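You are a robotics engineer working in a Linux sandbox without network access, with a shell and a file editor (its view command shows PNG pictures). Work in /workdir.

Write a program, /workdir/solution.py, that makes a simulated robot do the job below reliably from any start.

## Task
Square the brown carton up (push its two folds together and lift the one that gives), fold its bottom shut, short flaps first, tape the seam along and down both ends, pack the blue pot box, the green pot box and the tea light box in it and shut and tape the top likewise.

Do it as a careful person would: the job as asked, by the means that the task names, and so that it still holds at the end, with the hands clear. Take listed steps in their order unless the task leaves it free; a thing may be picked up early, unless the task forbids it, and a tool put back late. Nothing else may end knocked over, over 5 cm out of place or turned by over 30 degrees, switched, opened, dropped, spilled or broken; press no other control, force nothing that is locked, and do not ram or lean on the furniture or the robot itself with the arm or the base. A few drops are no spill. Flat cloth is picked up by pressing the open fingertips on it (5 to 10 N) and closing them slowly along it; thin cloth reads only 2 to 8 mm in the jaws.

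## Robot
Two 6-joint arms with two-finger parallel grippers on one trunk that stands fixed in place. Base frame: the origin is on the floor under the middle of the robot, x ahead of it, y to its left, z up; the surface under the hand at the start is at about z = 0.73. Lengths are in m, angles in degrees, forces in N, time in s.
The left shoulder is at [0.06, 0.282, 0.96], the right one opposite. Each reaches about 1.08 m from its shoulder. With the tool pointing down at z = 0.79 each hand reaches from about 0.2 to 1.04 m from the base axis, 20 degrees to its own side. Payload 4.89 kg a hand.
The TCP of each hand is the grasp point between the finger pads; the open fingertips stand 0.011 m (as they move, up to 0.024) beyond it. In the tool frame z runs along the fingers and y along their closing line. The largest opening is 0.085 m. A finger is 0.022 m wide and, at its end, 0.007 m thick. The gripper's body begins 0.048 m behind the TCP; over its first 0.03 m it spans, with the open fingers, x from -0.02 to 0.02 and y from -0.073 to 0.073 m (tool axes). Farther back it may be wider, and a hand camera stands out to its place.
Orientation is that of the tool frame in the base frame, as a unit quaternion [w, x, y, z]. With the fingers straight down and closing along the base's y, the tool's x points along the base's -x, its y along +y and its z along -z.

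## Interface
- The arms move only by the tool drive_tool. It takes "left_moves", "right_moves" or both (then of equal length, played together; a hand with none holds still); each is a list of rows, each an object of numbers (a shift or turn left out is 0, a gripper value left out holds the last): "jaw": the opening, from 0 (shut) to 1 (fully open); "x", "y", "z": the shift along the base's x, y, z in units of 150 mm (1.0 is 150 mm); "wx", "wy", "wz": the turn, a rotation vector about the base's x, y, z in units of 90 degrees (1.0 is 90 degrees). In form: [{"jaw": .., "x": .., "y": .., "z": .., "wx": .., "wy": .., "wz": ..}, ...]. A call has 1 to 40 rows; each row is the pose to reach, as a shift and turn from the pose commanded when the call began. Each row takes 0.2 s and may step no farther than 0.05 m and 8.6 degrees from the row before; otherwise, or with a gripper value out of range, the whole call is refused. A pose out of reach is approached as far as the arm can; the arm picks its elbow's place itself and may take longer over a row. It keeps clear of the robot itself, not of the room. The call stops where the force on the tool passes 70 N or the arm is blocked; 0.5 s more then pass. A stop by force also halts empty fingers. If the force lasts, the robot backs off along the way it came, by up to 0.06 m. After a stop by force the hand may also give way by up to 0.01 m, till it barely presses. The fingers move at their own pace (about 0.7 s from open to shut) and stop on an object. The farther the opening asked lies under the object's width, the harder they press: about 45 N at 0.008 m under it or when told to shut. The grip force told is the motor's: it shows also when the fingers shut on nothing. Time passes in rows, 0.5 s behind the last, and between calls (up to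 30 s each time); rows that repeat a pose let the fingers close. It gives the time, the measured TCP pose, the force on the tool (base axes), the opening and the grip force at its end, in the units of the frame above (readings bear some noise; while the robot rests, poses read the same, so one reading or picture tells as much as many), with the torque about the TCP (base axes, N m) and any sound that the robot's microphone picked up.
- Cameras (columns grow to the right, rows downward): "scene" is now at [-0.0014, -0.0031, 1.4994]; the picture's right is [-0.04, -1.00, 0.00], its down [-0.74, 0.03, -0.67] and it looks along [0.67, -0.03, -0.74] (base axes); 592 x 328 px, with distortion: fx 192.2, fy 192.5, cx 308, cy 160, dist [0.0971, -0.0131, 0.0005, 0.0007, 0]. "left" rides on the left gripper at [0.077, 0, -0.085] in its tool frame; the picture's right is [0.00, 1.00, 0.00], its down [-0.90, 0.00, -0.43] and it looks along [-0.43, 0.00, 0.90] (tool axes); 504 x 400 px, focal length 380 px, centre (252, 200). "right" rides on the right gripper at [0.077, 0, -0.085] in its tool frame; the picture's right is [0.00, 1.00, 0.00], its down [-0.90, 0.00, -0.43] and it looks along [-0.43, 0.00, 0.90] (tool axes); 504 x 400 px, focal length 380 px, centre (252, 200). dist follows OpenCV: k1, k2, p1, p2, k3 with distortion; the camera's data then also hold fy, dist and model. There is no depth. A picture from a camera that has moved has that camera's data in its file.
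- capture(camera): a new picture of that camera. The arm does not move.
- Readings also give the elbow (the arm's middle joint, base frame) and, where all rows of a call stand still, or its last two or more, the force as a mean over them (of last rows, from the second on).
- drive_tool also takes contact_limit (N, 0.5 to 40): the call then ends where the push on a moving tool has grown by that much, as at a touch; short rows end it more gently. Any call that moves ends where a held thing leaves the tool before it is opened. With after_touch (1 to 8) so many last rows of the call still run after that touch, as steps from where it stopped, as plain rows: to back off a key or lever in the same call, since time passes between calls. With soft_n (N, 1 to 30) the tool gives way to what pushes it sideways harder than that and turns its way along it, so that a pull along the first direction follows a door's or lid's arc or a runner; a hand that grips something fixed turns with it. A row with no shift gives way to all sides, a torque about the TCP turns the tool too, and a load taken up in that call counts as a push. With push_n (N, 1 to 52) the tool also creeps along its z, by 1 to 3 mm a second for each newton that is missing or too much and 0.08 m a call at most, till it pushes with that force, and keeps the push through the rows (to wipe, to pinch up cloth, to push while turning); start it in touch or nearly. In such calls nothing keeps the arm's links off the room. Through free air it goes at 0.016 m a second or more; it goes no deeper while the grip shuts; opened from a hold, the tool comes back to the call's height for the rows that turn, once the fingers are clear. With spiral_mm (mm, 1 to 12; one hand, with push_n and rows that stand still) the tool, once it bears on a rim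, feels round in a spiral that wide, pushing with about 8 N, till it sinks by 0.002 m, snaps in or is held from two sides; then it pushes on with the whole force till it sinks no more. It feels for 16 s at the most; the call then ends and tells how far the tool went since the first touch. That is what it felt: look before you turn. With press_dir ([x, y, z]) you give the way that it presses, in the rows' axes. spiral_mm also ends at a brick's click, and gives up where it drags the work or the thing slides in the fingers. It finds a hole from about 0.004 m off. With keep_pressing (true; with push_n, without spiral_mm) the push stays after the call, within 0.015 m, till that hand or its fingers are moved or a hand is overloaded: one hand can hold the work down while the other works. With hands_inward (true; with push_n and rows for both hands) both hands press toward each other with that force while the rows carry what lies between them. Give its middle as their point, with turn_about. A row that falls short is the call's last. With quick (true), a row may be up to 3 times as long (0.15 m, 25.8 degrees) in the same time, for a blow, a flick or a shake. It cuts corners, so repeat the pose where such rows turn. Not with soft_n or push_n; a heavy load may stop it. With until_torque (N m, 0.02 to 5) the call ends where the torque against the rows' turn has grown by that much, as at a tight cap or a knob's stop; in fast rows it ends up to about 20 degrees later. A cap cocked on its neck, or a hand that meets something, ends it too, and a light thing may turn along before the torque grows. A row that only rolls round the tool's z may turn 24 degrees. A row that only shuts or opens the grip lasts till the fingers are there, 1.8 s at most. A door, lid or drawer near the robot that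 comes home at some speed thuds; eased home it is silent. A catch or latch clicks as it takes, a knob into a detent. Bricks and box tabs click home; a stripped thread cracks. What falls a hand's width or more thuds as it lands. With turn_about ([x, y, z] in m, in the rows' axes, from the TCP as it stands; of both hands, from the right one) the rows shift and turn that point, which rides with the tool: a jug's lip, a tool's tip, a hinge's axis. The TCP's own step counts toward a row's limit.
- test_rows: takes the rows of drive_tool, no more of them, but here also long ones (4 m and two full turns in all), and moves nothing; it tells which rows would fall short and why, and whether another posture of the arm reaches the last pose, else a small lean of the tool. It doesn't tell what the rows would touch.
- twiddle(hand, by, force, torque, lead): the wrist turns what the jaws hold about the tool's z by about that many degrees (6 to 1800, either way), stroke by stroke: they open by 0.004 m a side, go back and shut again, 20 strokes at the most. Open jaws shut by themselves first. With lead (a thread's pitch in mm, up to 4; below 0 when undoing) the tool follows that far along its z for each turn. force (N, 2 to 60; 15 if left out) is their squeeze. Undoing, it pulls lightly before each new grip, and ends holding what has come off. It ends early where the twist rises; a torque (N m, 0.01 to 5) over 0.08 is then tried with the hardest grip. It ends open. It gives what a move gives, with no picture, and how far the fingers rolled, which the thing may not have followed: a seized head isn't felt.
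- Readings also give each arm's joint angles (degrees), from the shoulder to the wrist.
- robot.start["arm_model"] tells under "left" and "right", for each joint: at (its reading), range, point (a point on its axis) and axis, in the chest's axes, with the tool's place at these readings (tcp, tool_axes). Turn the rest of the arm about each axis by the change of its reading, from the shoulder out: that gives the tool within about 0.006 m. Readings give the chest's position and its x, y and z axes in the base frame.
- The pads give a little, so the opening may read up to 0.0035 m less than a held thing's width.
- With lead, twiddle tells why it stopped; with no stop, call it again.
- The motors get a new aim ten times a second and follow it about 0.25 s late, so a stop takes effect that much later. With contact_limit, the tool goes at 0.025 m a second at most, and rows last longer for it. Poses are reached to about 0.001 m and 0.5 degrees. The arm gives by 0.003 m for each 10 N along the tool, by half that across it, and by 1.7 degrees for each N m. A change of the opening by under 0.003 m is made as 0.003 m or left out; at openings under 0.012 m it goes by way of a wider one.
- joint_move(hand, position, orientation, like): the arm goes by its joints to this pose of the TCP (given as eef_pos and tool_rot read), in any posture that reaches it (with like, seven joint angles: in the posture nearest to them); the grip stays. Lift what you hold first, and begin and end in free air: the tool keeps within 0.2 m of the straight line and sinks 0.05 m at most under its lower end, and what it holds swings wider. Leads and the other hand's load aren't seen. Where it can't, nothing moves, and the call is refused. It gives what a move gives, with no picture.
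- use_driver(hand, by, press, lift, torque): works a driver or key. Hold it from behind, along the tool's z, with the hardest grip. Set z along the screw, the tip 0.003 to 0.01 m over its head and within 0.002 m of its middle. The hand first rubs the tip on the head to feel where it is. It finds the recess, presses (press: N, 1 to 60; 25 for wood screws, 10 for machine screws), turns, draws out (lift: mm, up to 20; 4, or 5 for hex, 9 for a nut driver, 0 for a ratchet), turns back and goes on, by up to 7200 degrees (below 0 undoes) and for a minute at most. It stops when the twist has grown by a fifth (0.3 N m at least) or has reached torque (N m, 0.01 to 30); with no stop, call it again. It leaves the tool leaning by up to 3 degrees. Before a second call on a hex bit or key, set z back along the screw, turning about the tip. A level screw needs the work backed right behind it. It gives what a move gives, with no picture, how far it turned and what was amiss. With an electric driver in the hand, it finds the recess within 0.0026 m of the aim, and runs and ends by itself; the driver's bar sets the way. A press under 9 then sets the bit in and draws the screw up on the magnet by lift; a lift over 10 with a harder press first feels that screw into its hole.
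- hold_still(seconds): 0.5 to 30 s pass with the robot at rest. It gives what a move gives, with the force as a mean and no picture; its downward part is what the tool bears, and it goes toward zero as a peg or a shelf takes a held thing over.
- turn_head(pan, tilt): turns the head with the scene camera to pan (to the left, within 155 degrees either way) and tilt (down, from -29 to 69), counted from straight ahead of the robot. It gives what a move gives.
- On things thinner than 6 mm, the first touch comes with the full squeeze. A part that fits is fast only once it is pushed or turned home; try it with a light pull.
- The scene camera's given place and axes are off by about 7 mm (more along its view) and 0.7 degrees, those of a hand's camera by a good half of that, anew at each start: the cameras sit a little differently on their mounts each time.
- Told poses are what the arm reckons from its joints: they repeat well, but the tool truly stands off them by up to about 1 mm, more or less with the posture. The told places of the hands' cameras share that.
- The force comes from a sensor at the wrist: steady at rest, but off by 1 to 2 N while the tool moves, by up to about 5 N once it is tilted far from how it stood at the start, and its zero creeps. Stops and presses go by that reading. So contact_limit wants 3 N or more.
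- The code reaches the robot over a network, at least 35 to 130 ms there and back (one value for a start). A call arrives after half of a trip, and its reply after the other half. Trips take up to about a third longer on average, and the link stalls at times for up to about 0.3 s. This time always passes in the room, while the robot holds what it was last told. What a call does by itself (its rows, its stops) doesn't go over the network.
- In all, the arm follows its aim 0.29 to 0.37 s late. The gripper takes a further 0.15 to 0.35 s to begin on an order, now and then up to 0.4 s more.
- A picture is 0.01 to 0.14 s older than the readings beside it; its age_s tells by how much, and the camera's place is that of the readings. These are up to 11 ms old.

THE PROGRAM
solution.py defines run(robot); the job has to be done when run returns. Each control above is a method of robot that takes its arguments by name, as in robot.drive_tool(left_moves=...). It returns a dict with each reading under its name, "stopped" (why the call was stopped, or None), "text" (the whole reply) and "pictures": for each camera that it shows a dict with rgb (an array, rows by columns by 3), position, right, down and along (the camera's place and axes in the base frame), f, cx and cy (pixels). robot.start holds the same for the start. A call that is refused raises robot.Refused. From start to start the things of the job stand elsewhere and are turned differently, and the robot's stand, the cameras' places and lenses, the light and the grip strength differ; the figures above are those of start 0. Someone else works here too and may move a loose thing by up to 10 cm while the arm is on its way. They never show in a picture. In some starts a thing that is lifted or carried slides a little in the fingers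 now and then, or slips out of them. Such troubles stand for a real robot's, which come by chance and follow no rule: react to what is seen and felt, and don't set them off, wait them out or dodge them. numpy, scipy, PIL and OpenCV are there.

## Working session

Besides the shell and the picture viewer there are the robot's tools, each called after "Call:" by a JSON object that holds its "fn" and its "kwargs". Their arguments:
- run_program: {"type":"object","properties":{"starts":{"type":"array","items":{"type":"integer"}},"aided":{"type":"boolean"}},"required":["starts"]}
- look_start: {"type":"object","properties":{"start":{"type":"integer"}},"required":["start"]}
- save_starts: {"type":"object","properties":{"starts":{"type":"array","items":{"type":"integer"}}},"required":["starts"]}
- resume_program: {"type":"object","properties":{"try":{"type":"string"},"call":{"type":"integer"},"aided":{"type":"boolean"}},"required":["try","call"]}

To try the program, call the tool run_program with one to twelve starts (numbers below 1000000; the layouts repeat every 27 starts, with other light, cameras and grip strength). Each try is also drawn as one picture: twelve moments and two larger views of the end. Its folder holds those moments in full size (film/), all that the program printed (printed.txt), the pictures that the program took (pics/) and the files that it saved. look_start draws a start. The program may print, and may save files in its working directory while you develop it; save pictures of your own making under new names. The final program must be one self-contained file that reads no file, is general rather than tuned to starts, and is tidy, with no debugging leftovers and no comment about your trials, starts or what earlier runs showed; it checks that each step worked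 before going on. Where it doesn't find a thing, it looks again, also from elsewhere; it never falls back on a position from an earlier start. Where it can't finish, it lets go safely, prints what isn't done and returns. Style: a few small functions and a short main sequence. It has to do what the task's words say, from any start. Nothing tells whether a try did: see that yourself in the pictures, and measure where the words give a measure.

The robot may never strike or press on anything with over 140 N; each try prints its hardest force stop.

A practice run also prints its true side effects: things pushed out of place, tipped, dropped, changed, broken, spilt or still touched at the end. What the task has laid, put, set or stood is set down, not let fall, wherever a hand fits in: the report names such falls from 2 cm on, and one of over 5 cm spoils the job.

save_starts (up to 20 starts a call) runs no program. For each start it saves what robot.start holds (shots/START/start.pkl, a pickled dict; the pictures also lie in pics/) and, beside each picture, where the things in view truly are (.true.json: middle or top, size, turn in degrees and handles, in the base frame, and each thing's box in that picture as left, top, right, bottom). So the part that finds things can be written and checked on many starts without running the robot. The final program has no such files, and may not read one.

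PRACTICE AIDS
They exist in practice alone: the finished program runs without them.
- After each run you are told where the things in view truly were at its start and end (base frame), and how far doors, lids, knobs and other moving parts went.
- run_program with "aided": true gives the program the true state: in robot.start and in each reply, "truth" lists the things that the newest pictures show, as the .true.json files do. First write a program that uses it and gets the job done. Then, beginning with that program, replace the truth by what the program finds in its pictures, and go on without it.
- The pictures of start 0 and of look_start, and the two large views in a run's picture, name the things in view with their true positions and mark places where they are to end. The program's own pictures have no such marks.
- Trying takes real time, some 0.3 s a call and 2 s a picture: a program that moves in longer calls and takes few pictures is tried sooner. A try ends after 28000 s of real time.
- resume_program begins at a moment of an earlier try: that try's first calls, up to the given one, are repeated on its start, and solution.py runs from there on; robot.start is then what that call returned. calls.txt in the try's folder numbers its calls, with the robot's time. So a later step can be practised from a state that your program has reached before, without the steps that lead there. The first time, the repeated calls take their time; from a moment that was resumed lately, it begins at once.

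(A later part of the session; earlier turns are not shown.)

```bash
cd /workdir; cat src/a_core.py src/b_poses.py
```

```text
import contextlib
import itertools
import re

import cv2
import numpy as np
from scipy.spatial.transform import Rotation

X, Y, Z = np.eye(3)
HANDS = ('left', 'right')
SIDE = {'left': 1, 'right': -1}
JOINT_RANGE = np.array([[-170, 170], [-38, 112], [2, 159], [-66, 273], [-170, 170], [-175, 175]])  # without folding onto itself
BOARD_TOP = 0.742
inv = np.linalg.inv
norm = np.linalg.norm


class Trouble(Exception):
    """A step did not work."""


class Astray(Trouble):
    """A thing is not where it should be: it was moved, or missed, or it slipped out of the fingers."""

    def __init__(self, name, near):
        super().__init__('the %s is not where it should be' % name)
        self.name, self.near = name, near


# ---------------------------------------------------------------- geometry

def unit(v):
    return np.asarray(v, float) / norm(v)


def cross(a, b):
    return np.array([a[1] * b[2] - a[2] * b[1], a[2] * b[0] - a[0] * b[2], a[0] * b[1] - a[1] * b[0]])


def heading(deg):
    return np.array([np.cos(np.radians(deg)), np.sin(np.radians(deg)), 0.0])


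def azimuth(v):
    return np.degrees(np.arctan2(v[1], v[0]))


def wrap(deg, period=360):
    return (deg + period / 2) % period - period / 2


def sind(deg):
    return np.sin(np.radians(deg))


def cosd(deg):
    return np.cos(np.radians(deg))


def pose(p=(0, 0, 0), R=np.eye(3)):
    T = np.eye(4)
    T[:3, :3], T[:3, 3] = R, p
    return T


def shift(x=0.0, y=0.0, z=0.0):
    return pose((x, y, z))


def turn(axis, deg):
    return pose(R=cv2.Rodrigues(unit(axis) * np.radians(deg))[0])


def pointing(z, x):
    """Orientation with its z along z and its x as near to x as can be."""
    z = unit(z)
    x = unit(x - z * (z @ x))
    return pose(R=np.array([x, cross(z, x), z]).T)


def apply(T, p):
    return np.asarray(p, float) @ T[:3, :3].T + T[:3, 3]


def rotvec(A, B):
    """The turn from A to B about base axes, in degrees."""
    return np.degrees(Rotation.from_matrix(B[:3, :3] @ A[:3, :3].T).as_rotvec())


def between(A, B, t):
    R = Rotation.from_rotvec(np.radians(rotvec(A, B)) * t).as_matrix() @ A[:3, :3]
    return pose(A[:3, 3] * (1 - t) + B[:3, 3] * t, R)


def level(T, z):
    """The upright frame at height z under a thing that may lie askew."""
    return shift(*apply(T, 0.03 * Z)[:2], z) @ turn(Z, azimuth(T[:3, 0]))


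def apart(A, B):
    return norm(A[:3, 3] - B[:3, 3])


# ---------------------------------------------------------------- arm model

def shoulder(hand):
    return np.array([0.06, 0.42 * SIDE[hand], 0.96])


def arm_points(hand, q):
    """Tool pose, the arm's joints from shoulder to wrist, and the elbow's axis at joint angles q."""
    s = SIDE[hand]
    out, side = heading(-s * q[0]), s * heading(90 - s * q[0])
    elbow = shoulder(hand) + 0.425 * (sind(q[1]) * out + cosd(q[1]) * Z)
    wrist1 = elbow + 0.392 * (sind(q[1] + q[2]) * out + cosd(q[1] + q[2]) * Z)
    pitch = q[1] + q[2] - q[3]
    axis = cosd(pitch) * out - sind(pitch) * Z
    wrist2 = wrist1 - 0.1333 * side
    wrist3 = wrist2 + 0.1 * axis
    z = -sind(q[4]) * (sind(pitch) * out + cosd(pitch) * Z) - cosd(q[4]) * side
    T = pose(wrist3 + 0.242 * z) @ pointing(z, -axis) @ turn(Z, -s * q[5])
    return T, (shoulder(hand), elbow, wrist1, wrist2, wrist3), side


def joints(hand, T):
    """Joint angles for a tool pose in the arm's usual posture; out of reach, the elbow comes out straight."""
    s, z = SIDE[hand], T[:3, 2]
    d = T[:3, 3] - 0.242 * z - shoulder(hand)
    pan = azimuth(d) + s * np.degrees(np.arcsin(min(1, 0.1333 / norm(d[:2]))))
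    out, left = heading(pan), heading(pan + 90)
    axis = unit(cross(z, left))
    far, high = (d - 0.1 * axis) @ out, (d - 0.1 * axis)[2]
    c = np.clip((far ** 2 + high ** 2 - 0.425 ** 2 - 0.392 ** 2) / (2 * 0.425 * 0.392), -1, 1)
    elbow = np.degrees(np.arccos(c))
    lift = np.degrees(np.arctan2(far, high) - np.arctan2(0.392 * sind(elbow), 0.425 + 0.392 * c))
    pitch = np.degrees(np.arctan2(-axis[2], axis @ out))
    swing = np.degrees(np.arctan2(z @ cross(left, axis), -s * z @ left))
    roll = -s * np.degrees(np.arctan2(T[:3, 0] @ cross(axis, z), -T[:3, 0] @ axis))
    return np.array([-s * pan, lift, elbow, wrap(lift + elbow - pitch - 103) + 103, swing, roll])


def angles(poses):
    return {h: joints(h, T) for h, T in poses.items()}


# ---------------------------------------------------------------- moving

class Arms:
    """Both arms. A dict of hand: tool pose (4 x 4, base frame) is one station; a path is a list of stations."""

    def __init__(self, robot):
        self.robot, self.last = robot, robot.start
        self.aim = {h: self.measured(h) for h in HANDS}
        self.held = {}  # hand: name of what it holds, and the tool's pose in that thing's frame
        self.sounds = []

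    def measured(self, hand):
        w, x, y, z = self.last[hand + '_tool_rot']
        return pose(self.last[hand + '_eef_pos'], Rotation.from_quat([x, y, z, w]).as_matrix())

    def force(self, hand):
        return np.array(self.last[hand + '_force'])

    def width(self, hand):
        return self.last[hand + '_grip_width']

    def _row(self, hand, T, opening):
        step = np.r_[(T[:3, 3] - self.aim[hand][:3, 3]) / 0.15, rotvec(self.aim[hand], T) / 90]
        row = dict(zip(('x', 'y', 'z', 'wx', 'wy', 'wz'), map(float, step)))
        return row if opening is None else dict(row, jaw=float(min(1, opening / 0.085)))

    def _spaced(self, path, step, deg):
        """The path, from the present aim on, cut into rows that are short enough."""
        rows, at = [], self.aim
        for to in path:
            n = max(max(apart(at[h], T) / step, norm(rotvec(at[h], T)) / deg) for h, T in to.items())
            n = max(1, int(np.ceil(n - 1e-6)))
            rows += [{h: between(at[h], T, (i + 1) / n) for h, T in to.items()} for i in range(n)]
            at = to
        return rows

    def _drive(self, rows, opening, limit):
        moves = {h + '_moves': [self._row(h, row[h], opening) for row in rows] for h in rows[0]}
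        self.last = self.robot.drive_tool(**moves, **({'contact_limit': limit} if limit else {}))
        self.sounds += re.findall(r'\b(rip|snap)\b', self.last['text'])
        stop = self.last['stopped'] or ''.join(re.findall('out of reach.*', self.last['text']))
        self.aim.update({h: self.measured(h) for h in HANDS} if stop else rows[-1])
        for hand in list(self.held):
            if self.last[hand + '_grip_force'] < 2 or self.width(hand) < 0.01:
                name, grip = self.held.pop(hand)
                raise Astray(name, level(self.measured(hand) @ inv(grip), BOARD_TOP))
        return stop

    def slide(self, path, opening=None, step=0.015, deg=7.5, limit=None):
        """Go through the stations on straight lines; tells why it stopped, if it did."""
        rows = self._spaced(path, step, deg)
        while rows:
            now = list(itertools.takewhile(lambda row: all(norm(rotvec(self.aim[h], row[h])) < 160 for h in row), rows[:40]))
            stop, done = self._drive(now, opening, limit), len(now)
            if stop:
                harmless = re.search(r'row (\d+)( .*left the tool|: .*short by 0.00\d m and [0-4]\.)', stop)
                if not harmless:
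                    return stop
                done = int(harmless.group(1)) - ('left the tool' in stop)
            rows = self._spaced(rows[done:], 0.049, 8.5)
        return None

    def glide(self, path, *args, **options):
        stop = self.slide(path, *args, **options)
        if stop:
            raise Trouble(stop)

    def swing(self, stations, opening):
        """Go by the joints from the first set of joint angles through the others."""
        path, ts = [], np.linspace(0, 1, 41)
        for a, b in zip(stations, stations[1:]):
            def at(t):
                return {h: arm_points(h, a[h] + (b[h] - a[h]) * t)[0] for h in b}
            fine = [at(t) for t in ts]
            rows = np.cumsum([0] + [max(max(apart(p[h], q[h]) / 0.035, norm(rotvec(p[h], q[h])) / 8) for h in b) + 1e-6
                                    for p, q in zip(fine, fine[1:])])
            path += [at(t) for t in np.interp(np.linspace(0, rows[-1], int(rows[-1]) + 2)[1:], rows, ts)]
        return self.slide(path, opening, step=0.049, deg=8.5)

    def set_fingers(self, hand, opening):
        self.glide([{hand: self.aim[hand]}] * 6, opening)

    def feel(self, station, values, along, newtons):
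        """Step through station(value) until the hands are pushed back, each along its direction, that much harder.

        It gives the value for just that push."""
        self.glide([station(values[0])] * 3)
        free, push = {h: self.force(h) for h in along}, 0.0
        for before, value in zip(values, values[1:]):
            self.glide([station(value)] * 3)
            less, push = push, np.mean([(self.force(h) - free[h]) @ way for h, way in along.items()])
            if push > newtons:
                return np.interp(newtons, [less, push], [before, value])
        raise Trouble('nothing was felt where something should be')


# ---------------------------------------------------------------- the things, and where the hands go on them
# A carton frame has its origin in the middle of the upper face, x along the seam towards the left hand's end, z up.

LENGTH, WIDTH, WALL, FLAP, CARD = 0.2, 0.14, 0.101, 0.07, 0.0035
UPRIGHT, UPENDED = 0.1072, 0.1755  # height of the upper face, with the lower flaps shut and open
FLOOR = 0.004                      # height of the floor inside, between the short flaps
FOLD_STOP = 135                    # how far the folds of the flat carton open
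BLUE, GREEN, TEA = 'blue pot box', 'green pot box', 'tea light box'
BOXES = {BLUE: (0.054, 0.054, 0.042), GREEN: (0.054, 0.054, 0.042), TEA: (0.12, 0.042, 0.036)}
CAMERA = pose((0.077, 0, -0.085)) @ pointing((-0.43, 0, 0.9), X)
GUN_AXIS = 0.029                   # the gun's frame lies on the board, x from handle to roller
GUN, ROLLER = 'tape gun', np.array([0.139, -0.049, 0.032])
DOWN_THE_END = 0.045               # the tape goes about half way down the end walls


def raised(poses, z):
    return {h: shift(z=z) @ T for h, T in poses.items()}


class Opening:
    """The hands on the two folds of the carton: gives is 1 if the left fold gives, -1 if the right one does."""

    def __init__(self, gives, tilt):
        self.gives, self.tilt = gives, tilt
        self.lower = dict.fromkeys(HANDS, 0.0)  # how much lower each hand goes to just touch the board

    def lying(self, flat, angle, up=0.0):
        """Frame on the diagonal of the carton, which is opened by angle and rests on its lower crease."""
        lifted = np.interp(angle, [0, 15, 50, 180], [0, 0, 25, 90])
        return (flat @ shift(-0.03 * self.gives, 0, 0.0065 + up) @ turn(Y, self.gives * (lifted - angle / 2))
                @ shift(0.03 * self.gives * cosd(angle / 2), 0, 0.17 * sind(angle / 2)))

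    def standing(self, spot, up=0.0):
        """Frame on the diagonal of the carton, which stands on its top flaps."""
        return spot @ turn(Z, 48 * self.gives) @ shift(z=FLAP + WALL / 2 + up) @ turn(X, 90)

    def hands(self, diagonal, angle, squeeze=0.0):
        """The sides of the shut fingers on the folds.

        One fingertip stays hooked in the fold that gives; the other slides on under its fold, to lie flat on the end wall."""
        half, high = 0.17 * cosd(angle / 2) + CARD * sind(angle / 2) - squeeze, 0.03 * self.gives * sind(angle / 2)
        lean = {self.gives: np.interp(angle, [20, 60], [0, 14]), -self.gives: np.interp(angle, [15, 45], [0, 22])}
        deep = {self.gives: 0.0, -self.gives: np.interp(angle, [35, 65], [0, 0.012])}
        return {h: diagonal @ shift(s * half, 0, s * high - self.lower[h]) @ turn(Y, s * lean[s]) @ shift(z=-deep[s]) @ turn(X, -self.tilt)
                @ pointing(-Z, s * X) @ shift(x=0.011, z=-0.024) for h, s in SIDE.items()}


def hinge(carton, hand, long):
    """Frame on the hinge of that hand's flap, x outward."""
    if long:
        return carton @ turn(Z, 90 * SIDE[hand]) @ shift(WIDTH / 2, 0, -CARD)
    return carton @ turn(Z, 90 - 90 * SIDE[hand]) @ shift(LENGTH / 2, 0, -0.0077)


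def on_flap(at, angle, lean, radius, gap=0.0, inner=False, spread=False, yaw=0, camera=1):
    """Fingertips on a flap that is folded inward by angle."""
    R = turn(Z, yaw) @ turn(Y, lean) @ pointing(-Z, camera * X)
    normal = np.array([cosd(angle), 0, sind(angle)]) * (-1 if inner else 1)
    off = (0 if inner else CARD) + gap + abs(normal @ R[:3, :2]) @ [0.011, 0.0495 if spread else 0.007]
    tip = radius * np.array([-sind(angle), 0, cosd(angle)]) + normal * off
    return at @ pose(tip) @ R @ shift(z=-0.011 if spread else -0.024)


def on_short_flaps(carton, angle, gap=0.0):
    lean = np.interp(angle, [100, 150], [20, 0])
    return {h: on_flap(hinge(carton, h, False), angle, lean, 0.045, gap) for h in HANDS}


def in_long_flaps(carton, angle, gap=0.0):
    return {h: on_flap(hinge(carton, h, True), angle, 20, 0.042, gap, inner=True) for h in HANDS}


def on_long_flaps(carton, angle, out=0.0, down=0.0):
    """The hands push against each other, beside the middle, which leaves room for the right hand to hold the seam."""
    radius, lean = np.interp(angle, [-50, -25, 10], [0.05, 0.048, 0.044]), np.interp(angle, [10, 80], [20, 40])
    gap = max(0, 0.025 * sind(-angle - 20)) - down
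    return {h: on_flap(hinge(carton @ shift(-0.03), h, True) @ shift(x=out), angle, lean, radius, gap) for h in HANDS}


def only(hand, station):
    return {hand: station[hand]}


def on_second_flap(carton, angle, yaw, gap=0.0, radius=None, along=0.05):
    radius = radius or np.interp(angle, [0, 60], [0.04, 0.045])
    at = hinge(carton, 'right', True) @ shift(y=along)
    return {'right': on_flap(at, angle, np.interp(angle, [60, 90], [40, 46]), radius, gap, spread=True, yaw=-yaw, camera=-1)}


def on_seam(carton, along, yaw, gap=0.0):
    """The open right hand, one finger on each long flap."""
    return on_second_flap(carton, 90, yaw, gap, 0.077, along)


def on_ends(axis, tilt, squeeze=0.0):
    """Half-open fingertips on the two end walls."""
    return {h: axis @ turn(X, tilt) @ shift(x=s * (LENGTH / 2 + CARD - squeeze)) @ turn(Y, s * 25)
            @ pointing(-Z, s * X) @ shift(x=0.011, z=-0.02) for h, s in SIDE.items()}


def box_grip(name):
    """The tool in a box's frame: from above, across its width, the camera towards its x."""
    length, width, height = BOXES[name]
    return shift(-min(0.012, (length - width) / 2), 0, height + 0.004) @ pointing(-Z, X)


def box_turns(name):
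    return [turn(Z, yaw) for yaw in range(0, 360, 90 if BOXES[name][0] == BOXES[name][1] else 180)]


def box_slots(carton, name):
    """Frames for a box in the carton. They are stacked across its middle, where the short flaps swing past."""
    floor = carton @ shift(z=FLOOR - UPRIGHT)
    if name == TEA:
        return [floor @ shift(z=BOXES[BLUE][2]) @ turn(Z, yaw) for yaw in (90, -90)]
    side = 1 if name == BLUE else -1
    return [floor @ shift(y=-0.032 * side) @ turn(Z, 90 * side)]


# The gun is held by its handle, with the hand leaning back so far that the handle nearly lies on the palm.
GRIPS = {GUN: shift(-0.065, -0.018, GUN_AXIS + 0.003) @ turn(Y, -43) @ pointing(-Z, X), **{name: box_grip(name) for name in BOXES}}


def rolling(carton, along, up, pitch, grip=GRIPS[GUN]):
    """The left hand, with the gun's roller at that place and its handle pitched up from behind."""
    return {'left': carton @ shift(along, 0, up) @ turn(Y, pitch) @ turn(X, -90) @ pose(-ROLLER) @ grip}


def viewing(point, along, distance, up):
    return pose(point - unit(along) * distance) @ pointing(along, up) @ inv(CAMERA)
```

```bash
cd /workdir; cat src/c_plan.py
```

```text
# ---------------------------------------------------------------- room to move

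GUN_BALLS = np.array([[-0.14, -0.018, 0.018], [-0.1, -0.018, 0.018], [0.032, 0.01, 0.058], [0.09, -0.03, 0.032], [0.132, -0.043, 0.028]])
GUN_PARTS = [(-0.09, -0.018, (0.13, 0.024, 0.046)), (0.034, 0.01, (0.11, 0.11, 0.058)), (0.09, -0.035, (0.128, 0.056, 0.058))]
BOARD, FLAT, LEAFLET, LEAFLET_LEAN = (0.84, 0.33), (0.34, 0.241), (0.42, 0.297), 26.8
WORK_AREA, SPREAD = (0.3, 0.25), (0.21, 0.26)
ENOUGH, HEADROOM = 0.025, 1.27
CHANCE = np.random.default_rng(0)


class Bench:
    """Where the things are. The board's x points to the left hand's end."""

    def __init__(self, board, leaflet):
        self.board, self.leaflet = board, leaflet
        self.carton = self.shape = None  # the carton's frame, and its name in the state that it is in
        self.lying = {}                  # name: frame, of the gun and the boxes unless they are in a hand
        self.loads = {}                  # busy hand: what it carries, as balls in its tool frame

    def note(self, name, frame):
        if 'carton' in name:
            self.shape, self.carton = name, frame
        else:
            self.lying[name] = frame
        return frame

    def parts(self, name):
        """Frames and sizes of the blocks that make up a thing."""
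        if name == GUN:
            return [(self.lying[GUN] @ shift(x, y), size) for x, y, size in GUN_PARTS]
        if name in BOXES:
            return [(self.lying[name], BOXES[name])]
        height = self.carton[2, 3] - BOARD_TOP + (FLAP if name.startswith(('open', 'half-shut')) else 0)
        footprint = FLAT if 'flat' in name else SPREAD if 'spread' in name else (LENGTH + 0.01, WIDTH + 0.02)
        return [(level(self.carton, BOARD_TOP), (*footprint, max(height, 0.012)))]

    def from_gun(self, areas):
        return min(gap_between(*part, *area) for part in self.parts(GUN) for area in areas)

    def loose(self, but=None):
        return [part for name in self.lying if name != but for part in self.parts(name)]

    def has_room(self, name, frame):
        """Whether a box could lie there, beside or on the other things."""
        return name not in BOXES or all(gap_between(frame, BOXES[name], T, size) > -0.01 or frame[2, 3] > T[2, 3] + size[2] / 2
                                        for T, size in self.loose(but=name))

    def blocks(self, everything):
        """Things to keep clear of, each as the inverse of its frame and its half size."""
        things = [(self.board @ shift(z=-1.005), (3, 3, 1)), (self.leaflet @ turn(X, LEAFLET_LEAN) @ shift(0, -0.045, -0.15), (0.42, 0.09, 0.3))]
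        if everything:
            things += self.loose() + (self.parts(self.shape) if self.shape else [])
        return [(inv(T @ shift(z=size[2] / 2)), np.array(size) / 2) for T, size in things]


def load_balls(name):
    """A thing in the hand, as balls in the tool frame."""
    if name == GUN:
        return np.array([[*apply(inv(GRIPS[GUN]), (x, y, GUN_AXIS)), radius] for x, y, radius in GUN_BALLS])
    length, width, height = BOXES[name]
    return np.array([[*apply(inv(GRIPS[name]), (x * (length - width), 0, height / 2)), 0.036] for x in (-0.5, 0, 0.5)])


def arm_balls(hand, q, load, fingers):
    """The arm as balls (x, y, z, radius), from the shoulder out; the first 18 end at the wrist, the first 30 at the hand."""
    T, (base, elbow, wrist1, wrist2, wrist3), side = arm_points(hand, q)
    rods = [(base - 0.15 * side, elbow - 0.15 * side, 0.06), (elbow - 0.17 * side, elbow, 0.093), (elbow, wrist1, 0.055),
            (wrist1 + 0.02 * side, wrist2, 0.042), (1.25 * wrist2 - 0.25 * wrist3, wrist3, 0.042)]
    tool = [((0, 0, -0.267), (0, 0, -0.11), 0.042), ((0, -0.045, -0.066), (0, 0.045, -0.066), 0.02),
            ((0, 0, -0.09), (0.07, 0, -0.09), 0.027)]
    if fingers:
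        tool += [((0, s * 0.05, -0.04), (0, s * 0.038, 0.008), 0.013) for s in (-1, 1)]
    ends = np.array([(*a, r, *b, r) for a, b, r in rods] + [(*apply(T, a), r, *apply(T, b), r) for a, b, r in tool])
    t = np.linspace(0, 1, 6)[:, None, None]
    balls = (ends[:, :4] * (1 - t) + ends[:, 4:] * t).transpose(1, 0, 2).reshape(-1, 4)
    return balls if load is None else np.vstack([balls, np.c_[apply(T, load[:, :3]), load[:, 3]]])


def from_trunk(x, y, z, radius):
    """The trunk is a beam with a shoulder at each end; over its middle there is more room."""
    return (np.maximum(x - np.where((z > 1) & (abs(y) < 0.2), 0, 0.07), abs(y) - 0.52) - radius).min()


def margins(qs, blocks, loads, fingers=False, resting=()):
    """Distances of the arms to the ends of their reach, to the trunk, to the headroom, to the blocks and to each other."""
    found, arms = [], list(resting)
    for hand, q in qs.items():
        balls = arm_balls(hand, q, loads.get(hand), fingers)
        arms.append(balls)
        found += [0.817 * (1 - cosd(q[2] / 2)) - 0.004, 0.006 * (q[:, None] - JOINT_RANGE).dot([[1, 0], [0, -1]]).min(),
                  0.004 * (82 - abs(abs(q[4]) - 90)), from_trunk(*balls[18:].T), HEADROOM - balls[-6:, 2].max()]
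        found += [(norm(np.maximum(abs(apply(T, balls[:, :3])) - half, 0), axis=1) - balls[:, 3]).min() for T, half in blocks]
    for a, b in itertools.combinations(arms, 2):
        gaps = norm(a[:, None, :3] - b[:, :3], axis=2) - a[:, None, 3] - b[:, 3]
        found += [part.min() for part in (gaps[:30], gaps[30:], gaps[:, :30], gaps[:, 30:])]
    return np.array(found)


def least_room(bench, stations, loads={}, needed=0.0):
    """The room at the tightest of the stations; it gives up as soon as that is under what is needed."""
    blocks, least = bench.blocks(False), ENOUGH
    for station in stations:
        least = min(least, *margins(angles(station), blocks, loads, fingers=bool(loads)))
        if least <= needed:
            break
    return least


def route(bench, start, goal):
    """Joint angles to go through: directly, or over the things, or by a detour that is searched at random."""
    blocks = bench.blocks(True)
    resting = [arm_balls(h, q, bench.loads.get(h), True) for h, q in start.items() if h not in goal]
    first, last = (np.array([qs[h] for h in goal]) for qs in (start, goal))

    def room_at(q):
        return margins(dict(zip(goal, q)), blocks, bench.loads, True, resting)

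    def clear(*way):
        between_them = [a + (b - a) * t for a, b in zip(way, way[1:]) for t in np.linspace(0, 1, int(abs(a - b).max() / 2.5) + 3)[1:]]
        return all((room_at(q) > needed).all() for q in CHANCE.permutation(between_them))

    def lifted(q, z):
        return np.array([joints(h, shift(z=z) @ arm_points(h, one)[0]) for h, one in zip(goal, q)])

    def shortened(way):
        skip = next((i for i in range(len(way) - 1, 1, -1) if clear(way[0], way[i])), 1)
        return way if len(way) < 3 else way[:1] + shortened(way[skip:])

    def taut(way):
        for i in list(range(1, len(way) - 1)) * 12:
            q = way[i] + ((way[i - 1] + way[i + 1]) / 2 - way[i]) * CHANCE.random(first.shape) ** 2
            way[i] = q if clear(way[i - 1], q, way[i + 1]) else way[i]
        return way

    most = np.minimum(room_at(first), room_at(last)) - 0.003
    wanted = np.r_[np.full(len(most) - 4, ENOUGH), np.full(4, 0.04)]
    needed, trees = np.minimum(most, wanted), ([[first]], [[last]])
    for z in (0, 0.05, 0.1, 0.16):
        way = [first, lifted(first, z), lifted(last, z), last]
        if clear(*way):
            return [dict(zip(goal, q)) for q in shortened(way)]
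    for attempt in range(4000):
        needed = np.minimum(most, wanted * (1 - attempt / 6000))
        q = first + (last - first) * CHANCE.random() + CHANCE.normal(0, min(30, attempt / 4), first.shape)
        grown, other = trees[attempt % 2], trees[1 - attempt % 2]
        way = min(grown, key=lambda way: norm(way[-1] - q))
        q = way[-1] + (q - way[-1]) * min(1, 15 / (abs(q - way[-1]).max() + 1e-9))
        if clear(way[-1], q):
            grown.append(way + [q])
            rest = min(other, key=lambda way: norm(way[-1] - q))
            if clear(q, rest[-1]):
                way = way + [q] + rest[::-1]
                return [dict(zip(goal, q)) for q in taut(shortened(way[::-1] if attempt % 2 else way))]
    raise Trouble('there is no free way for the arm')


def gap_between(A, size_a, B, size_b):
    """Distance of two rectangles on the board; below 0 where they overlap."""
    axes = np.vstack([A[:2, :2].T, B[:2, :2].T])
    reach = abs(axes @ A[:2, :2]) @ np.array(size_a[:2]) / 2 + abs(axes @ B[:2, :2]) @ np.array(size_b[:2]) / 2
    return (abs(axes @ (A[:2, 3] - B[:2, 3])) - reach).max()


def overhang(bench, T, size):
    on_board = inv(bench.board) @ T
    return max(0, *(abs(on_board[:2, 3]) + abs(on_board[:2, :2]) @ np.array(size[:2]) / 2 - np.array(BOARD) / 2))


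# ---------------------------------------------------------------- choosing places and postures

def best(options, score):
    """The option with the highest score, and that score; of equals, the first."""
    scores = [score(option) for option in options]
    return options[int(np.argmax(scores))], max(scores)


def holding_yaw(bench, carton):
    """How the right hand is best turned while it holds the flaps for the tape."""
    def score(yaw):
        first, second = on_seam(carton, 0.05, yaw), on_seam(carton, -0.045, yaw)
        taping = [{**rolling(carton, *place), **first} for place in ((-0.135, -DOWN_THE_END, 70), (-0.115, 0.019, 70), (-0.07, 0.009, 70))]
        taping += [{**rolling(carton, *place), **second} for place in ((0.124, -DOWN_THE_END, 145), (0.085, 0.011, 120), (0.16, 0.03, 130))]
        shut = on_long_flaps(carton, 90)
        folding = [{**shut, **on_second_flap(carton, -20, yaw, 0.035)}, raised(first, 0.05), {**shut, **first}]
        least = least_room(bench, taping, {'left': load_balls(GUN)})
        return least if least <= 0 else min(least, least_room(bench, folding))
    return best([25, 18, 32], score)


def tipping_tilt(bench, spot):
    """The hands' tilt from which the carton is best tipped by a quarter turn."""
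    def score(tilt):
        return least_room(bench, (on_ends(spot @ shift(z=z), tilt + more, squeeze)
                                  for more in (0, 90, 10, 20, 30, 45) for z, squeeze in ((0.0735, -0.04), (0.125, 0))))
    return best([-45, -55, -35, -65], score)


def spot_room(bench, spot, opening, needed):
    """The room for the whole job with the carton standing there."""
    low, high = spot @ shift(z=UPRIGHT), spot @ shift(z=UPENDED)
    stations = [in_long_flaps(low, -100), on_long_flaps(low, -50, 0.035), raised(in_long_flaps(low, 0, 0.016), 0.05),
                opening.hands(opening.standing(spot, 0.14), FOLD_STOP), opening.hands(opening.standing(spot), 50, -0.01)]
    for carton in (high, low):
        stations += [on_long_flaps(carton, 0, 0.035), on_long_flaps(carton, 90), on_short_flaps(carton, 120), on_short_flaps(carton, 150),
                     raised(on_short_flaps(carton, 0, 0.025), 0.05)]
    least = least_room(bench, stations, needed=needed)
    for choose, frame in ((holding_yaw, high), (holding_yaw, low), (tipping_tilt, spot)):
        if least > needed:
            least = min(least, choose(bench, frame)[1])
    return least


def opening_area(flat):
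    """The flat carton, and the room for the leaning hands at its folds."""
    return [(flat, FLAT), (flat @ shift(y=0.04), (FLAT[0] + 0.11, 0.13))]


def hand_gap(name, box, carton):
    """Distance of the hand and its camera from the spread carton while it takes a box."""
    hand = box @ GRIPS[name]
    return min(gap_between(hand, (0.05, 0.145), carton, SPREAD), gap_between(hand @ shift(0.03), (0.15, 0.085), carton, SPREAD))


def box_gap(name, box, areas, spot):
    """How far a box keeps out of the areas, and of the way of the work at that spot."""
    gaps = [gap_between(box, BOXES[name], *area) for area in [*areas, (spot, WORK_AREA)]]
    return min(*gaps, max(hand_gap(name, box @ turned, spot) for turned in box_turns(name)) - 0.005)


def in_the_way(bench, areas, spot):
    return [name for name in BOXES if box_gap(name, bench.lying[name], areas, spot) < 0]


def choose_spot(bench, opening):
    """Where on the board to work: with room for the arms, and with few boxes to set aside."""
    def cost(spot):
        return 0.002 * len(in_the_way(bench, [], spot)) + 0.2 * overhang(bench, spot, (LENGTH + 0.02, WIDTH + 0.02))
    spots = [bench.board @ shift(x, y) @ turn(Z, yaw) for yaw in (0, -8, 8, -16, -26, -32, -38, -45)
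             for y in (0.04, 0.02, 0.06, 0, 0.08, -0.03, -0.055, -0.075) for x in np.arange(0.06, -0.34, -0.022)]
    chosen, top = None, -0.02
    for price, spot in sorted(zip(map(cost, spots), spots), key=lambda pair: pair[0]):
        needed = max(0, top + price)
        if needed < ENOUGH - 0.001 and bench.from_gun([(spot, WORK_AREA)]) > 0.01:
            room = spot_room(bench, spot, opening, needed)
            if room > needed:
                chosen, top = spot, room - price
    if chosen is None:
        raise Trouble('no place on the board is within reach of both hands')
    return chosen


def choose_opening(bench, flat, gives):
    """The nearest place at which the flat carton can be opened, and how."""
    def score(option):
        place, opening = option
        stations = [opening.hands(opening.lying(place, angle, up), angle, squeeze)
                    for angle, up, squeeze in ((0, 0, -0.015), (0, 0.07, -0.015), (45, 0, 0), (90, 0, 0), (FOLD_STOP, 0.06, 0))]
        cost = 0.1 * apart(place, flat) + 0.01 * (apart(place, flat) > 0) + 0.0003 * (30 - opening.tilt)
        return min(least_room(bench, stations), ENOUGH + bench.from_gun(opening_area(place)[1:])) - cost
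    steps = (0, -0.03, 0.03, -0.06, 0.06, -0.1, 0.1)
    return best([(pose(bench.board[:3, :3] @ [x, y, 0]) @ flat, Opening(gives, tilt))
                 for x in steps for y in steps for tilt in (30, 20)], score)[0]


def choose_grip(bench, name, places):
    """Hand, frame of the box to take it by, and place to bring it to, with most room for fingers and arm."""
    grip, here = GRIPS[name], bench.lying[name]

    def score(option):
        hand, box, place = option
        beside = [gap_between(box @ grip, (0.022, BOXES[name][1] + 0.036), *thing) for thing in bench.loose(but=name)]
        least = least_room(bench, [{hand: shift(z=z) @ T @ grip} for T, z in ((box, 0), (box, 0.1), (place, 0), (place, 0.18))])
        if 'spread' in bench.shape:
            least = min(least, 0.005 + hand_gap(name, box, bench.carton))
        return min([least] + [0.012 + gap for gap in beside]) - 0.001 * norm(shoulder(hand) - box[:3, 3])
    return best([(hand, here @ turned, place) for hand in HANDS for turned in box_turns(name) for place in places], score)[0]


def choose_view(bench, hands, point, distance, skip=0, among=HANDS):
    """A pose from which a hand's camera looks down on the point, near to how the arm stands."""
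    def cost(station):
        (hand, q), = angles(station).items()
        return abs(q - hands[hand]).max() / 100 + 2 * (1 + (station[hand] @ CAMERA)[2, 2]) - 200 * min(
            ENOUGH, *margins({hand: q}, blocks, {}, True, [arms[h] for h in hands if h != hand]))
    blocks, arms = bench.blocks(True), {h: arm_balls(h, q, bench.loads.get(h), True) for h, q in hands.items()}
    views = [{hand: viewing(point, slant * heading(a) - Z, distance, heading(b))} for hand in among if hand not in bench.loads
             for slant, a in [(0, 0)] + [(0.4, a) for a in range(0, 360, 60)] for b in range(0, 360, 45)]
    return sorted(views, key=cost)[skip]


def free_places(bench, name, areas, spot):
    """Places on the board or on the table behind it where a box is in nobody's way, the best first."""
    size, here = BOXES[name], bench.lying[name]
    others = areas + bench.loose(but=name) + [(bench.leaflet @ shift(y=-0.03), (0.42, 0.193))]
    places = [bench.board @ shift(x, y) @ turn(Z, yaw) for x in np.arange(-0.39, 0.4, 0.02)
              for y in np.linspace(-0.135, 0.135, 13) for yaw in (0, 90)]
    places = [T for T in places if overhang(bench, T, size) < 0.001]
    places += [bench.board @ shift(x, -0.205, -0.012) for x in np.arange(-0.35, 0.36, 0.02)]
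    places = [T for T in places if norm(T[:2, 3]) < 0.88]
    gaps = [min(0.035, box_gap(name, T, others, spot)) for T in places]
    ranked = sorted(zip(places, gaps), key=lambda pair: apart(pair[0], here) - 20 * pair[1])
    if ranked[0][1] < 0:
        raise Trouble('there is no room to set the %s aside' % name)
    return [T @ turned for T, gap in ranked[:6] if gap > ranked[0][1] - 0.01 for turned in box_turns(name)]
```

```bash
cd /workdir; cat src/e_steps.py
```

```text
# ---------------------------------------------------------------- the steps

HOLDING_DOWN = np.zeros((0, 4))  # the load of a hand that is busy but carries nothing


class Job:
    def __init__(self, robot):
        self.robot, self.arms = robot, Arms(robot)
        self.eyes = Eyes(robot, self.arms)
        self.bench = None
        self.spot = self.opening = self.yaw = None  # where to work, how to open the carton, how to hold its seam
        self.homes = {}                             # name: where a thing was taken from, until it is put down
        self.rechecked = None                       # the thing that was just found in its place after all
        self.seam_held = None                       # where along the seam the right hand holds the flaps down
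        self.clamped = False                        # whether the carton hangs between the two hands

    # ---- getting about and looking

    def stand(self):
        return angles({h: self.arms.measured(h) for h in HANDS})

    def travel(self, station, opening=None):
        """Bring the hands there through free air."""
        for _ in range(3):
            self.arms.aim.update({h: self.arms.measured(h) for h in station})
            stop = self.arms.swing(route(self.bench, self.stand(), angles(station)), opening)
            if not stop or all(apart(self.arms.aim[h], T) < 0.02 and norm(rotvec(self.arms.aim[h], T)) < 6 for h, T in station.items()):
                return
        raise Trouble(stop)

    def rest(self, hands=HANDS):
        self.travel({h: pose((0.45, 0.45 * SIDE[h], 1.05)) @ pointing(-Z, -X) for h in hands})

    def locate(self, name, guess, reach=FAR):
        """Find a thing from above; where it does not show, look from elsewhere and from farther off."""
        self.bench.note(name, guess)
        for attempt in range(5):
            distance = (0.42 if 'flat' in name else 0.32) + 0.04 * attempt
            view = choose_view(self.bench, self.stand(), guess[:3, 3], distance, 3 * attempt)
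            self.travel(view, 0.085)
            found = self.eyes.find(name, guess, view, reach * (1 + attempt / 2), self.bench)
            if found is not None:
                return self.bench.note(name, level(found, found[2, 3]))
        raise Trouble('the %s is not to be seen' % name)

    def confirm(self, name, frame, hands):
        """See from where the hands are that a thing is in its place, and just where. A second look from above counts for more."""
        seen = self.eyes.find(name, frame, hands, NEAR, self.bench)
        certain, self.rechecked = self.rechecked == name, None
        if seen is not None and apart(level(seen, 0), level(frame, 0)) < 0.018:
            return self.bench.note(name, seen)
        if certain:
            return frame
        raise Astray(name, frame)

    def approach(self, station, opening):
        """Go to station(carton), and make sure of the carton from there."""
        self.travel(station(self.bench.carton), opening)
        return self.confirm(self.bench.shape, self.bench.carton, HANDS)

    def persist(self, step, *args):
        """Do a step; if a thing goes astray, find it and begin the step anew."""
        for _ in range(3):
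            try:
                return step(*args)
            except Astray as lost:
                self.bench.loads = {h: balls for h, balls in self.bench.loads.items() if not len(balls)}
                if apart(self.locate(lost.name, lost.near), lost.near) < 0.006:
                    self.rechecked = lost.name
        return step(*args)

    def survey(self):
        """Find the board with the head, then the things on it with the hands."""
        self.bench = self.eyes.glance()
        for pan, tilt in ((15, 45), (-20, 45), (40, 50), (0, 35)):
            if self.bench is None:
                self.robot.turn_head(pan=pan, tilt=tilt)
                self.bench = self.eyes.glance()
        if self.bench is None:
            raise Trouble('the board is not to be seen')
        for x, y, distance in ((0.2, -0.04, 0.55), (0.3, 0.03, 0.45), (0.1, 0.03, 0.45), (0.25, -0.1, 0.5)):
            for hand in HANDS:
                point = apply(self.bench.board, (x * SIDE[hand], y, 0))
                self.travel(choose_view(self.bench, self.stand(), point, distance, among=[hand]), 0.085)
            missing = self.eyes.survey(self.bench)
            if not missing:
                return
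        raise Trouble('not to be seen: ' + ', '.join(missing))

    # ---- taking and putting down

    def take(self, name, hand, frame):
        arms, bench, grip = self.arms, self.bench, GRIPS[name]
        width, squeeze = (0.022, 0.022) if name == GUN else (BOXES[name][1], 0.004)

        def station(frame, back):
            return {hand: frame @ grip @ shift(z=-back)}
        self.travel(station(frame, 0.085), width + 0.024)
        seen = self.confirm(name, frame, [hand])
        askew = seen[2, 2] < cosd(8) and least_room(bench, [station(seen, 0), station(seen, 0.085)]) > 0.005
        frame = seen if askew else level(seen, seen[2, 3])
        arms.glide([station(frame, 0.07), station(frame, 0.04)])
        blocked = arms.slide([station(frame, 0)], limit=8)
        if not blocked:
            arms.set_fingers(hand, width - squeeze)
        if blocked or abs(arms.width(hand) - width) > 0.006:
            arms.set_fingers(hand, width + 0.024)
            arms.glide([station(frame, 0.085)])
            raise Astray(name, frame)
        del bench.lying[name]
        self.homes.setdefault(name, level(frame, frame[2, 3]))
        arms.held[hand], bench.loads[hand] = (name, grip), load_balls(name)
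        arms.glide([raised(station(frame, 0), 0.085)])

    def grip(self, hand):
        """See how the thing sits in the fingers."""
        name, grip = self.arms.held[hand]
        seen = self.eyes.held(name, hand)
        self.arms.held[hand] = name, grip if seen is None else seen
        return self.arms.held[hand][1]

    def put_down(self, hand, place, over=0.085):
        arms, (name, grip) = self.arms, self.arms.held[hand]
        self.travel({hand: shift(z=over) @ place @ grip})
        grip = self.grip(hand)

        def station(z):
            return {hand: shift(z=z) @ place @ grip}
        arms.glide([station(over), station(0.016)], limit=6)
        z = arms.feel(station, [0.016, *np.arange(0.008, -0.02, -0.002)], {hand: Z}, 4 if name == GUN else 2.5)
        del arms.held[hand], self.bench.loads[hand]
        self.bench.note(name, place)
        arms.glide([station(z)] * 5, arms.width(hand) + (0.028 if name == GUN else 0.008))
        arms.glide([station(0.03)], step=0.01)
        arms.glide([station(over)], step=0.025)
        if self.eyes.find(name, place, [hand], NEAR, self.bench) is None and apart(self.locate(name, place), place) > NEAR:
            raise Astray(name, place)
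        del self.homes[name]

    def carry(self, name, places, over=0.085):
        hand, box, place = choose_grip(self.bench, name, places)
        self.rest([h for h in HANDS if h != hand])
        self.take(name, hand, box)
        self.put_down(hand, place, over)

    # ---- squaring up

    def flat(self):
        return facing(self.bench.carton, self.bench.board[:3, 0])

    def drag(self, flat, place):
        """Slide the flat carton along under the fingertips."""
        def station(frame, z, hand, yaw):
            return {hand: frame @ shift(z=0.022 + z) @ turn(Z, yaw) @ pointing(-Z, X)}
        way, _ = best(list(itertools.product(HANDS, range(0, 360, 90))),
                      lambda way: least_room(self.bench, [station(T, z, *way) for T in (flat, place) for z in (0, 0.06)]))
        self.travel(station(flat, 0.06, *way), 0.085)
        z = self.arms.feel(lambda z: station(flat, z, *way), np.arange(0.012, -0.015, -0.003), {way[0]: Z}, 10)
        self.arms.glide([station(place, z, *way), station(place, 0.06, *way)], step=0.01)
        self.locate('flat carton', place @ inv(flat) @ self.bench.carton)

    def make_room(self):
        """Choose where to open the carton and where to work on it, and clear both places."""
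        bench = self.bench
        gives = np.sign(self.locate('flat carton', bench.carton)[:3, 0] @ bench.board[:3, 0])
        place, self.opening = choose_opening(bench, self.flat(), gives)
        self.spot = choose_spot(bench, self.opening)
        areas = opening_area(self.flat()) + opening_area(place)
        for name in in_the_way(bench, areas, self.spot):
            self.persist(self.carry, name, free_places(bench, name, areas, self.spot))
        if apart(place, self.flat()) > 0:
            self.drag(self.flat(), place)

    def reach_folds(self):
        """Set the fingertips on the board, beside the two folds."""
        arms, hands, lying = self.arms, self.opening.hands, self.opening.lying
        self.approach(lambda _: hands(lying(self.flat(), 0, 0.07), 0, -0.012), 0)
        beside = hands(lying(self.flat(), 0), 0, -0.012)
        arms.glide([raised(beside, 0.045)])
        if arms.slide([beside], limit=8):
            arms.glide([raised(beside, 0.07)])
            raise Astray('flat carton', self.bench.carton)
        arms.glide([raised(beside, -0.0055)] * 3)
        self.opening.lower = {h: beside[h][2, 3] - arms.measured(h)[2, 3] - 0.0004 for h in HANDS}

    def open_wide(self):
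        """Push the folds together and lift the one that gives, as far as they go; gives the squeeze that holds the carton."""
        arms, flat = self.arms, self.flat()
        outward = {h: s * flat[:3, 0] for h, s in SIDE.items()}

        def station(angle, squeeze):
            return self.opening.hands(self.opening.lying(flat, angle, np.interp(angle, [20, 35, 70, 90], [0, -0.002, -0.003, 0])), angle, squeeze)
        for newtons in (32, 45):
            firm = arms.feel(lambda d: station(0, d), [-0.012, *np.arange(-0.002, 0.026, 0.003)], outward, newtons)
            arms.glide([station(a, np.interp(a, [12, 32], [firm, 0.003])) for a in range(2, 33, 2)])
            if np.mean([arms.force(h) @ outward[h] for h in HANDS]) < 16:
                arms.glide([station(a, np.interp(a, [32, 60], [0.003, 0])) for a in np.arange(35, 131, 2.5)], step=0.03)
                return arms.feel(lambda d: station(FOLD_STOP, d), np.arange(-0.002, 0.024, 0.002), outward, 13)
            arms.glide([station(a, 0.003) for a in range(28, -1, -4)])
        raise Trouble('the fold does not give')

    def square_up(self):
        """Open the carton well past square, as it springs back, and stand it on end."""
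        self.make_room()
        self.reach_folds()
        arms, hands, standing, firm = self.arms, self.opening.hands, self.opening.standing, self.open_wide()
        self.clamped, wide = True, self.opening.lying(self.flat(), FOLD_STOP, 0.062)
        arms.glide([hands(between(wide, standing(self.spot, 0.14), t), FOLD_STOP, firm) for t in np.linspace(0, 1, 16)], step=0.025)
        [self.robot.capture(camera=h) for h in (*HANDS, 'scene')]  # DEV
        up = arms.feel(lambda z: hands(standing(self.spot, z), FOLD_STOP, firm), np.arange(0.015, -0.02, -0.003), dict.fromkeys(HANDS, Z), 1.5)
        self.clamped, down = False, standing(self.spot, up)
        arms.glide([hands(down, a) for a in range(FOLD_STOP, 45, -5)] + [hands(down, 50, -0.01)])
        self.locate('open carton', self.spot @ shift(z=UPENDED))

    # ---- flaps

    def fold_short_flaps(self):
        """Bend both in as far as they go, so that they stay shut when they spring back."""
        arms = self.arms
        carton = self.approach(lambda c: raised(on_short_flaps(c, 0, 0.025), 0.05), 0)
        arms.glide([on_short_flaps(carton, 0, 0.025)] + [on_short_flaps(carton, a) for a in range(0, 162, 7)], limit=20)
        end = arms.feel(lambda a: on_short_flaps(carton, a), np.arange(165, 198, 4), {h: -s * carton[:3, 0] for h, s in SIDE.items()}, 3)
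        arms.glide([on_short_flaps(carton, a) for a in np.linspace(end, 70, 10)] + [raised(on_short_flaps(carton, 70), 0.08)], step=0.025)
        self.bench.note(self.bench.shape.replace('open', 'half-shut'), carton)

    def press_seam(self, along, newtons):
        carton = self.bench.carton
        self.arms.feel(lambda gap: on_seam(carton, along, self.yaw, gap), [0.006, *np.arange(-0.002, -0.025, -0.003)], {'right': Z}, newtons)
        self.bench.loads['right'], self.seam_held = HOLDING_DOWN, along

    def let_go_of_seam(self):
        if self.seam_held is not None:
            off = raised(on_seam(self.bench.carton, self.seam_held, self.yaw), 0.045)
            del self.bench.loads['right']
            self.seam_held = None
            self.arms.glide([off, {'right': pose(-0.11 * self.bench.carton[:3, 1] + 0.03 * Z) @ off['right']}], step=0.025)

    def hold_seam(self, along):
        if self.seam_held != along:
            self.let_go_of_seam()
            self.travel(raised(on_seam(self.bench.carton, along, self.yaw), 0.04))
            self.press_seam(along, 14)

    def fold_long_flaps(self):
        """Fold both; the left hand keeps one down while the right hand turns, and then holds both."""
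        arms, first = self.arms, -50 if 'spread' in self.bench.shape else 0
        carton = self.approach(lambda c: on_long_flaps(c, first, 0.035), 0)
        self.yaw, _ = holding_yaw(self.bench, carton)
        arms.glide([on_long_flaps(carton, a) for a in range(first, 91, 10)], limit=20)
        self.bench.note('half-shut carton', carton)
        arms.feel(lambda down: only('left', on_long_flaps(carton, 90, down=down)), np.arange(0, 0.025, 0.003), {'left': Z}, 4)
        arms.glide([only('right', on_long_flaps(carton, a, out)) for a, out in ((70, 0), (50, 0), (30, 0), (10, 0.035))], step=0.025)
        self.travel(on_second_flap(carton, -20, self.yaw, 0.035), 0.085)
        arms.glide([on_second_flap(carton, a, self.yaw) for a in range(10, 81, 10)]
                   + [on_second_flap(carton, 90, self.yaw, 0.004, 0.05), on_seam(carton, 0.05, self.yaw, 0.006)], limit=20)
        self.press_seam(0.05, 11)
        arms.glide([only('left', raised(on_long_flaps(carton, a, out), z)) for a, out, z in ((90, 0, 0.02), (60, 0.04, 0.03))], step=0.025)
        self.locate('shut carton', carton, NEAR)

    def spread_long_flaps(self):
        """Bend the long flaps outward, out of the way of the hand that packs."""
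        carton = self.approach(lambda c: raised(in_long_flaps(c, 0, 0.016), 0.05), 0)
        self.arms.glide([in_long_flaps(carton, 0, 0.016)] + [in_long_flaps(carton, a) for a in range(-10, -101, -10)], limit=15)
        self.arms.glide([in_long_flaps(carton, a) for a in range(-90, -19, 10)] + [raised(in_long_flaps(carton, -20), 0.06)], step=0.025)
        self.bench.note('open carton spread', carton)

    # ---- tape

    def roller_at(self, along, up, pitch):
        return rolling(self.bench.carton, along, up, pitch, self.arms.held['left'][1])

    def roll(self, *places):
        self.arms.glide([self.roller_at(*place) for place in (*places, places[-1])], step=0.008, deg=4)

    def roll_on_top(self, up, *places):
        """Roll along the seam, aiming a little under where the roller finds it."""
        for along, pitch in places:
            self.roll((along, up, pitch))
            gun = inv(self.bench.carton) @ self.arms.measured('left') @ inv(self.arms.held['left'][1])
            up = apply(gun, ROLLER)[2] - np.interp(pitch, [70, 120], [0.0055, 0.0035])
        return up

    def start_tape(self):
        """Roll up the right end and onto the seam; gives the roller's height there."""
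        arms = self.arms
        for _ in range(3):
            self.travel(self.roller_at(-0.138, -0.03, 70))
            self.grip('left')
            arms.sounds.clear()
            near = arms.feel(lambda s: self.roller_at(s, -DOWN_THE_END, 70), [-0.135, *np.arange(-0.122, -0.09, 0.003)],
                             {'left': -self.bench.carton[:3, 0]}, 6)
            self.roll((near, 0.019, 70))
            up = arms.feel(lambda up: self.roller_at(near + 0.008, up, 70), np.arange(0.019, -0.004, -0.002), {'left': Z}, 6)
            up = self.roll_on_top(up, (-0.07, 70), (-0.04, 70))
            if 'rip' in arms.sounds:
                return up
            self.roll((-0.04, 0.05, 70))
        raise Trouble('no tape comes off the roll')

    def end_tape(self, up):
        """Roll over the edge and down the left end, and tilt the blade onto the tape."""
        self.roll((0.095, up + 0.001, 125), (0.105, up + 0.001, 130), (0.115, up - 0.002, 135), (0.122, up - 0.008, 140))
        far = self.arms.feel(lambda s: self.roller_at(s, up - 0.018, 145), np.arange(0.124, 0.095, -0.002),
                             {'left': self.bench.carton[:3, 0]}, 5.5)
        self.roll((far, -DOWN_THE_END, 145))
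        for pitch in range(141, 104, -4):
            self.roll((far, -DOWN_THE_END, pitch))
            if self.arms.sounds[-1] == 'snap':
                self.bench.shape = 'taped carton'
                return self.roll((far + 0.04, -DOWN_THE_END, pitch), (far + 0.05, 0, pitch))
        raise Trouble('the blade does not cut the tape')

    def tape(self):
        """The right hand holds the seam shut ahead of the roller, and then behind it."""
        bench = self.bench
        self.take(GUN, 'left', bench.lying[GUN])
        if bench.shape != 'taped carton':
            self.hold_seam(0.05)
            up = self.start_tape()
            self.let_go_of_seam()
            up = self.roll_on_top(up, (-0.01, 73), (0.02, 82), (0.045, 93), (0.065, 106), (0.085, 120))
            self.hold_seam(-0.045)
            self.end_tape(up)
        self.let_go_of_seam()
        self.put_down('left', self.homes[GUN])
        bench.note('shut carton', self.locate('taped carton', bench.carton))

    # ---- turning over, packing, leaving

    def tip(self, spot, tilt, was, start, end):
        """Take the carton by its ends, at its middle, and tip it by a quarter turn."""
        arms, outward = self.arms, {h: s * spot[:3, 0] for h, s in SIDE.items()}
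        arms.glide([on_ends(spot @ shift(z=start), t, -0.03) for t in np.linspace(was, tilt, 12)], step=0.03)
        firm = arms.feel(lambda d: on_ends(spot @ shift(z=start), tilt, d), [-0.012, *np.arange(-0.002, 0.014, 0.002)], outward, 14)
        self.clamped = True
        arms.glide([on_ends(spot @ shift(z=0.125), tilt + t, firm) for t in np.linspace(0, 90, 14)], step=0.02)
        z = arms.feel(lambda z: on_ends(spot @ shift(z=z), tilt + 90, firm), end + np.arange(0.012, -0.015, -0.003),
                      dict.fromkeys(HANDS, Z), 2)
        self.clamped = False
        arms.glide([on_ends(spot @ shift(z=z), tilt + 90, -0.03)])

    def turn_over(self):
        standing, lying = UPENDED / 2, (WIDTH + 2 * CARD) / 2
        tilt, _ = tipping_tilt(self.bench, level(self.bench.carton, BOARD_TOP))
        spot = level(self.approach(lambda c: on_ends(c @ shift(z=-standing), tilt + 45, -0.04), 0.043), BOARD_TOP)
        self.tip(spot, tilt, tilt + 45, standing, lying)
        self.tip(spot, tilt, tilt + 90, lying, standing)
        self.arms.glide([on_ends(spot @ shift(z=standing), tilt + t, -0.04) for t in (90, 75, 60, 45)], step=0.03)
        self.locate('open carton', spot @ shift(z=UPRIGHT))

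    def pack(self, name):
        carton = self.locate(self.bench.shape, self.bench.carton)
        if gap_between(self.bench.lying[name], BOXES[name], carton, (LENGTH, WIDTH)) > 0:
            slots = box_slots(carton, name)
            self.carry(name, slots, carton[2, 3] + FLAP + 0.02 - slots[0][2, 3])

    def let_go(self):
        """Set down whatever is held, and take the hands away."""
        arms = self.arms
        if self.clamped:
            arms.slide([raised(arms.aim, -0.2)], limit=5)
        for hand in HANDS:
            arms.slide([{hand: shift(z=0.03) @ arms.aim[hand] @ shift(z=-0.03)}], limit=20)
        for hand, (name, _) in list(arms.held.items()):
            self.put_down(hand, self.homes[name])
        self.rest()


def run(robot):
    job = Job(robot)
    shut = [('fold the short flaps', job.fold_short_flaps), ('fold the long flaps', job.fold_long_flaps), ('tape the seam', job.tape)]
    steps = [('find the things', job.survey), ('square the carton up', job.square_up),
             *((what + ' of the bottom', step) for what, step in shut),
             ('turn the carton over', job.turn_over), ('spread the long flaps', job.spread_long_flaps),
             *(('pack the ' + name, job.pack, name) for name in BOXES),
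             *((what + ' of the top', step) for what, step in shut), ('take the hands away', job.rest)]
    try:
        while steps:
            job.persist(*steps[0][1:])
            steps.pop(0)
    except (Trouble, robot.Refused) as trouble:
        print('Stopped: %s. Not done: %s.' % (trouble, ', '.join(step[0] for step in steps)))
        with contextlib.suppress(Trouble, robot.Refused):
            if job.bench:
                job.let_go()
```

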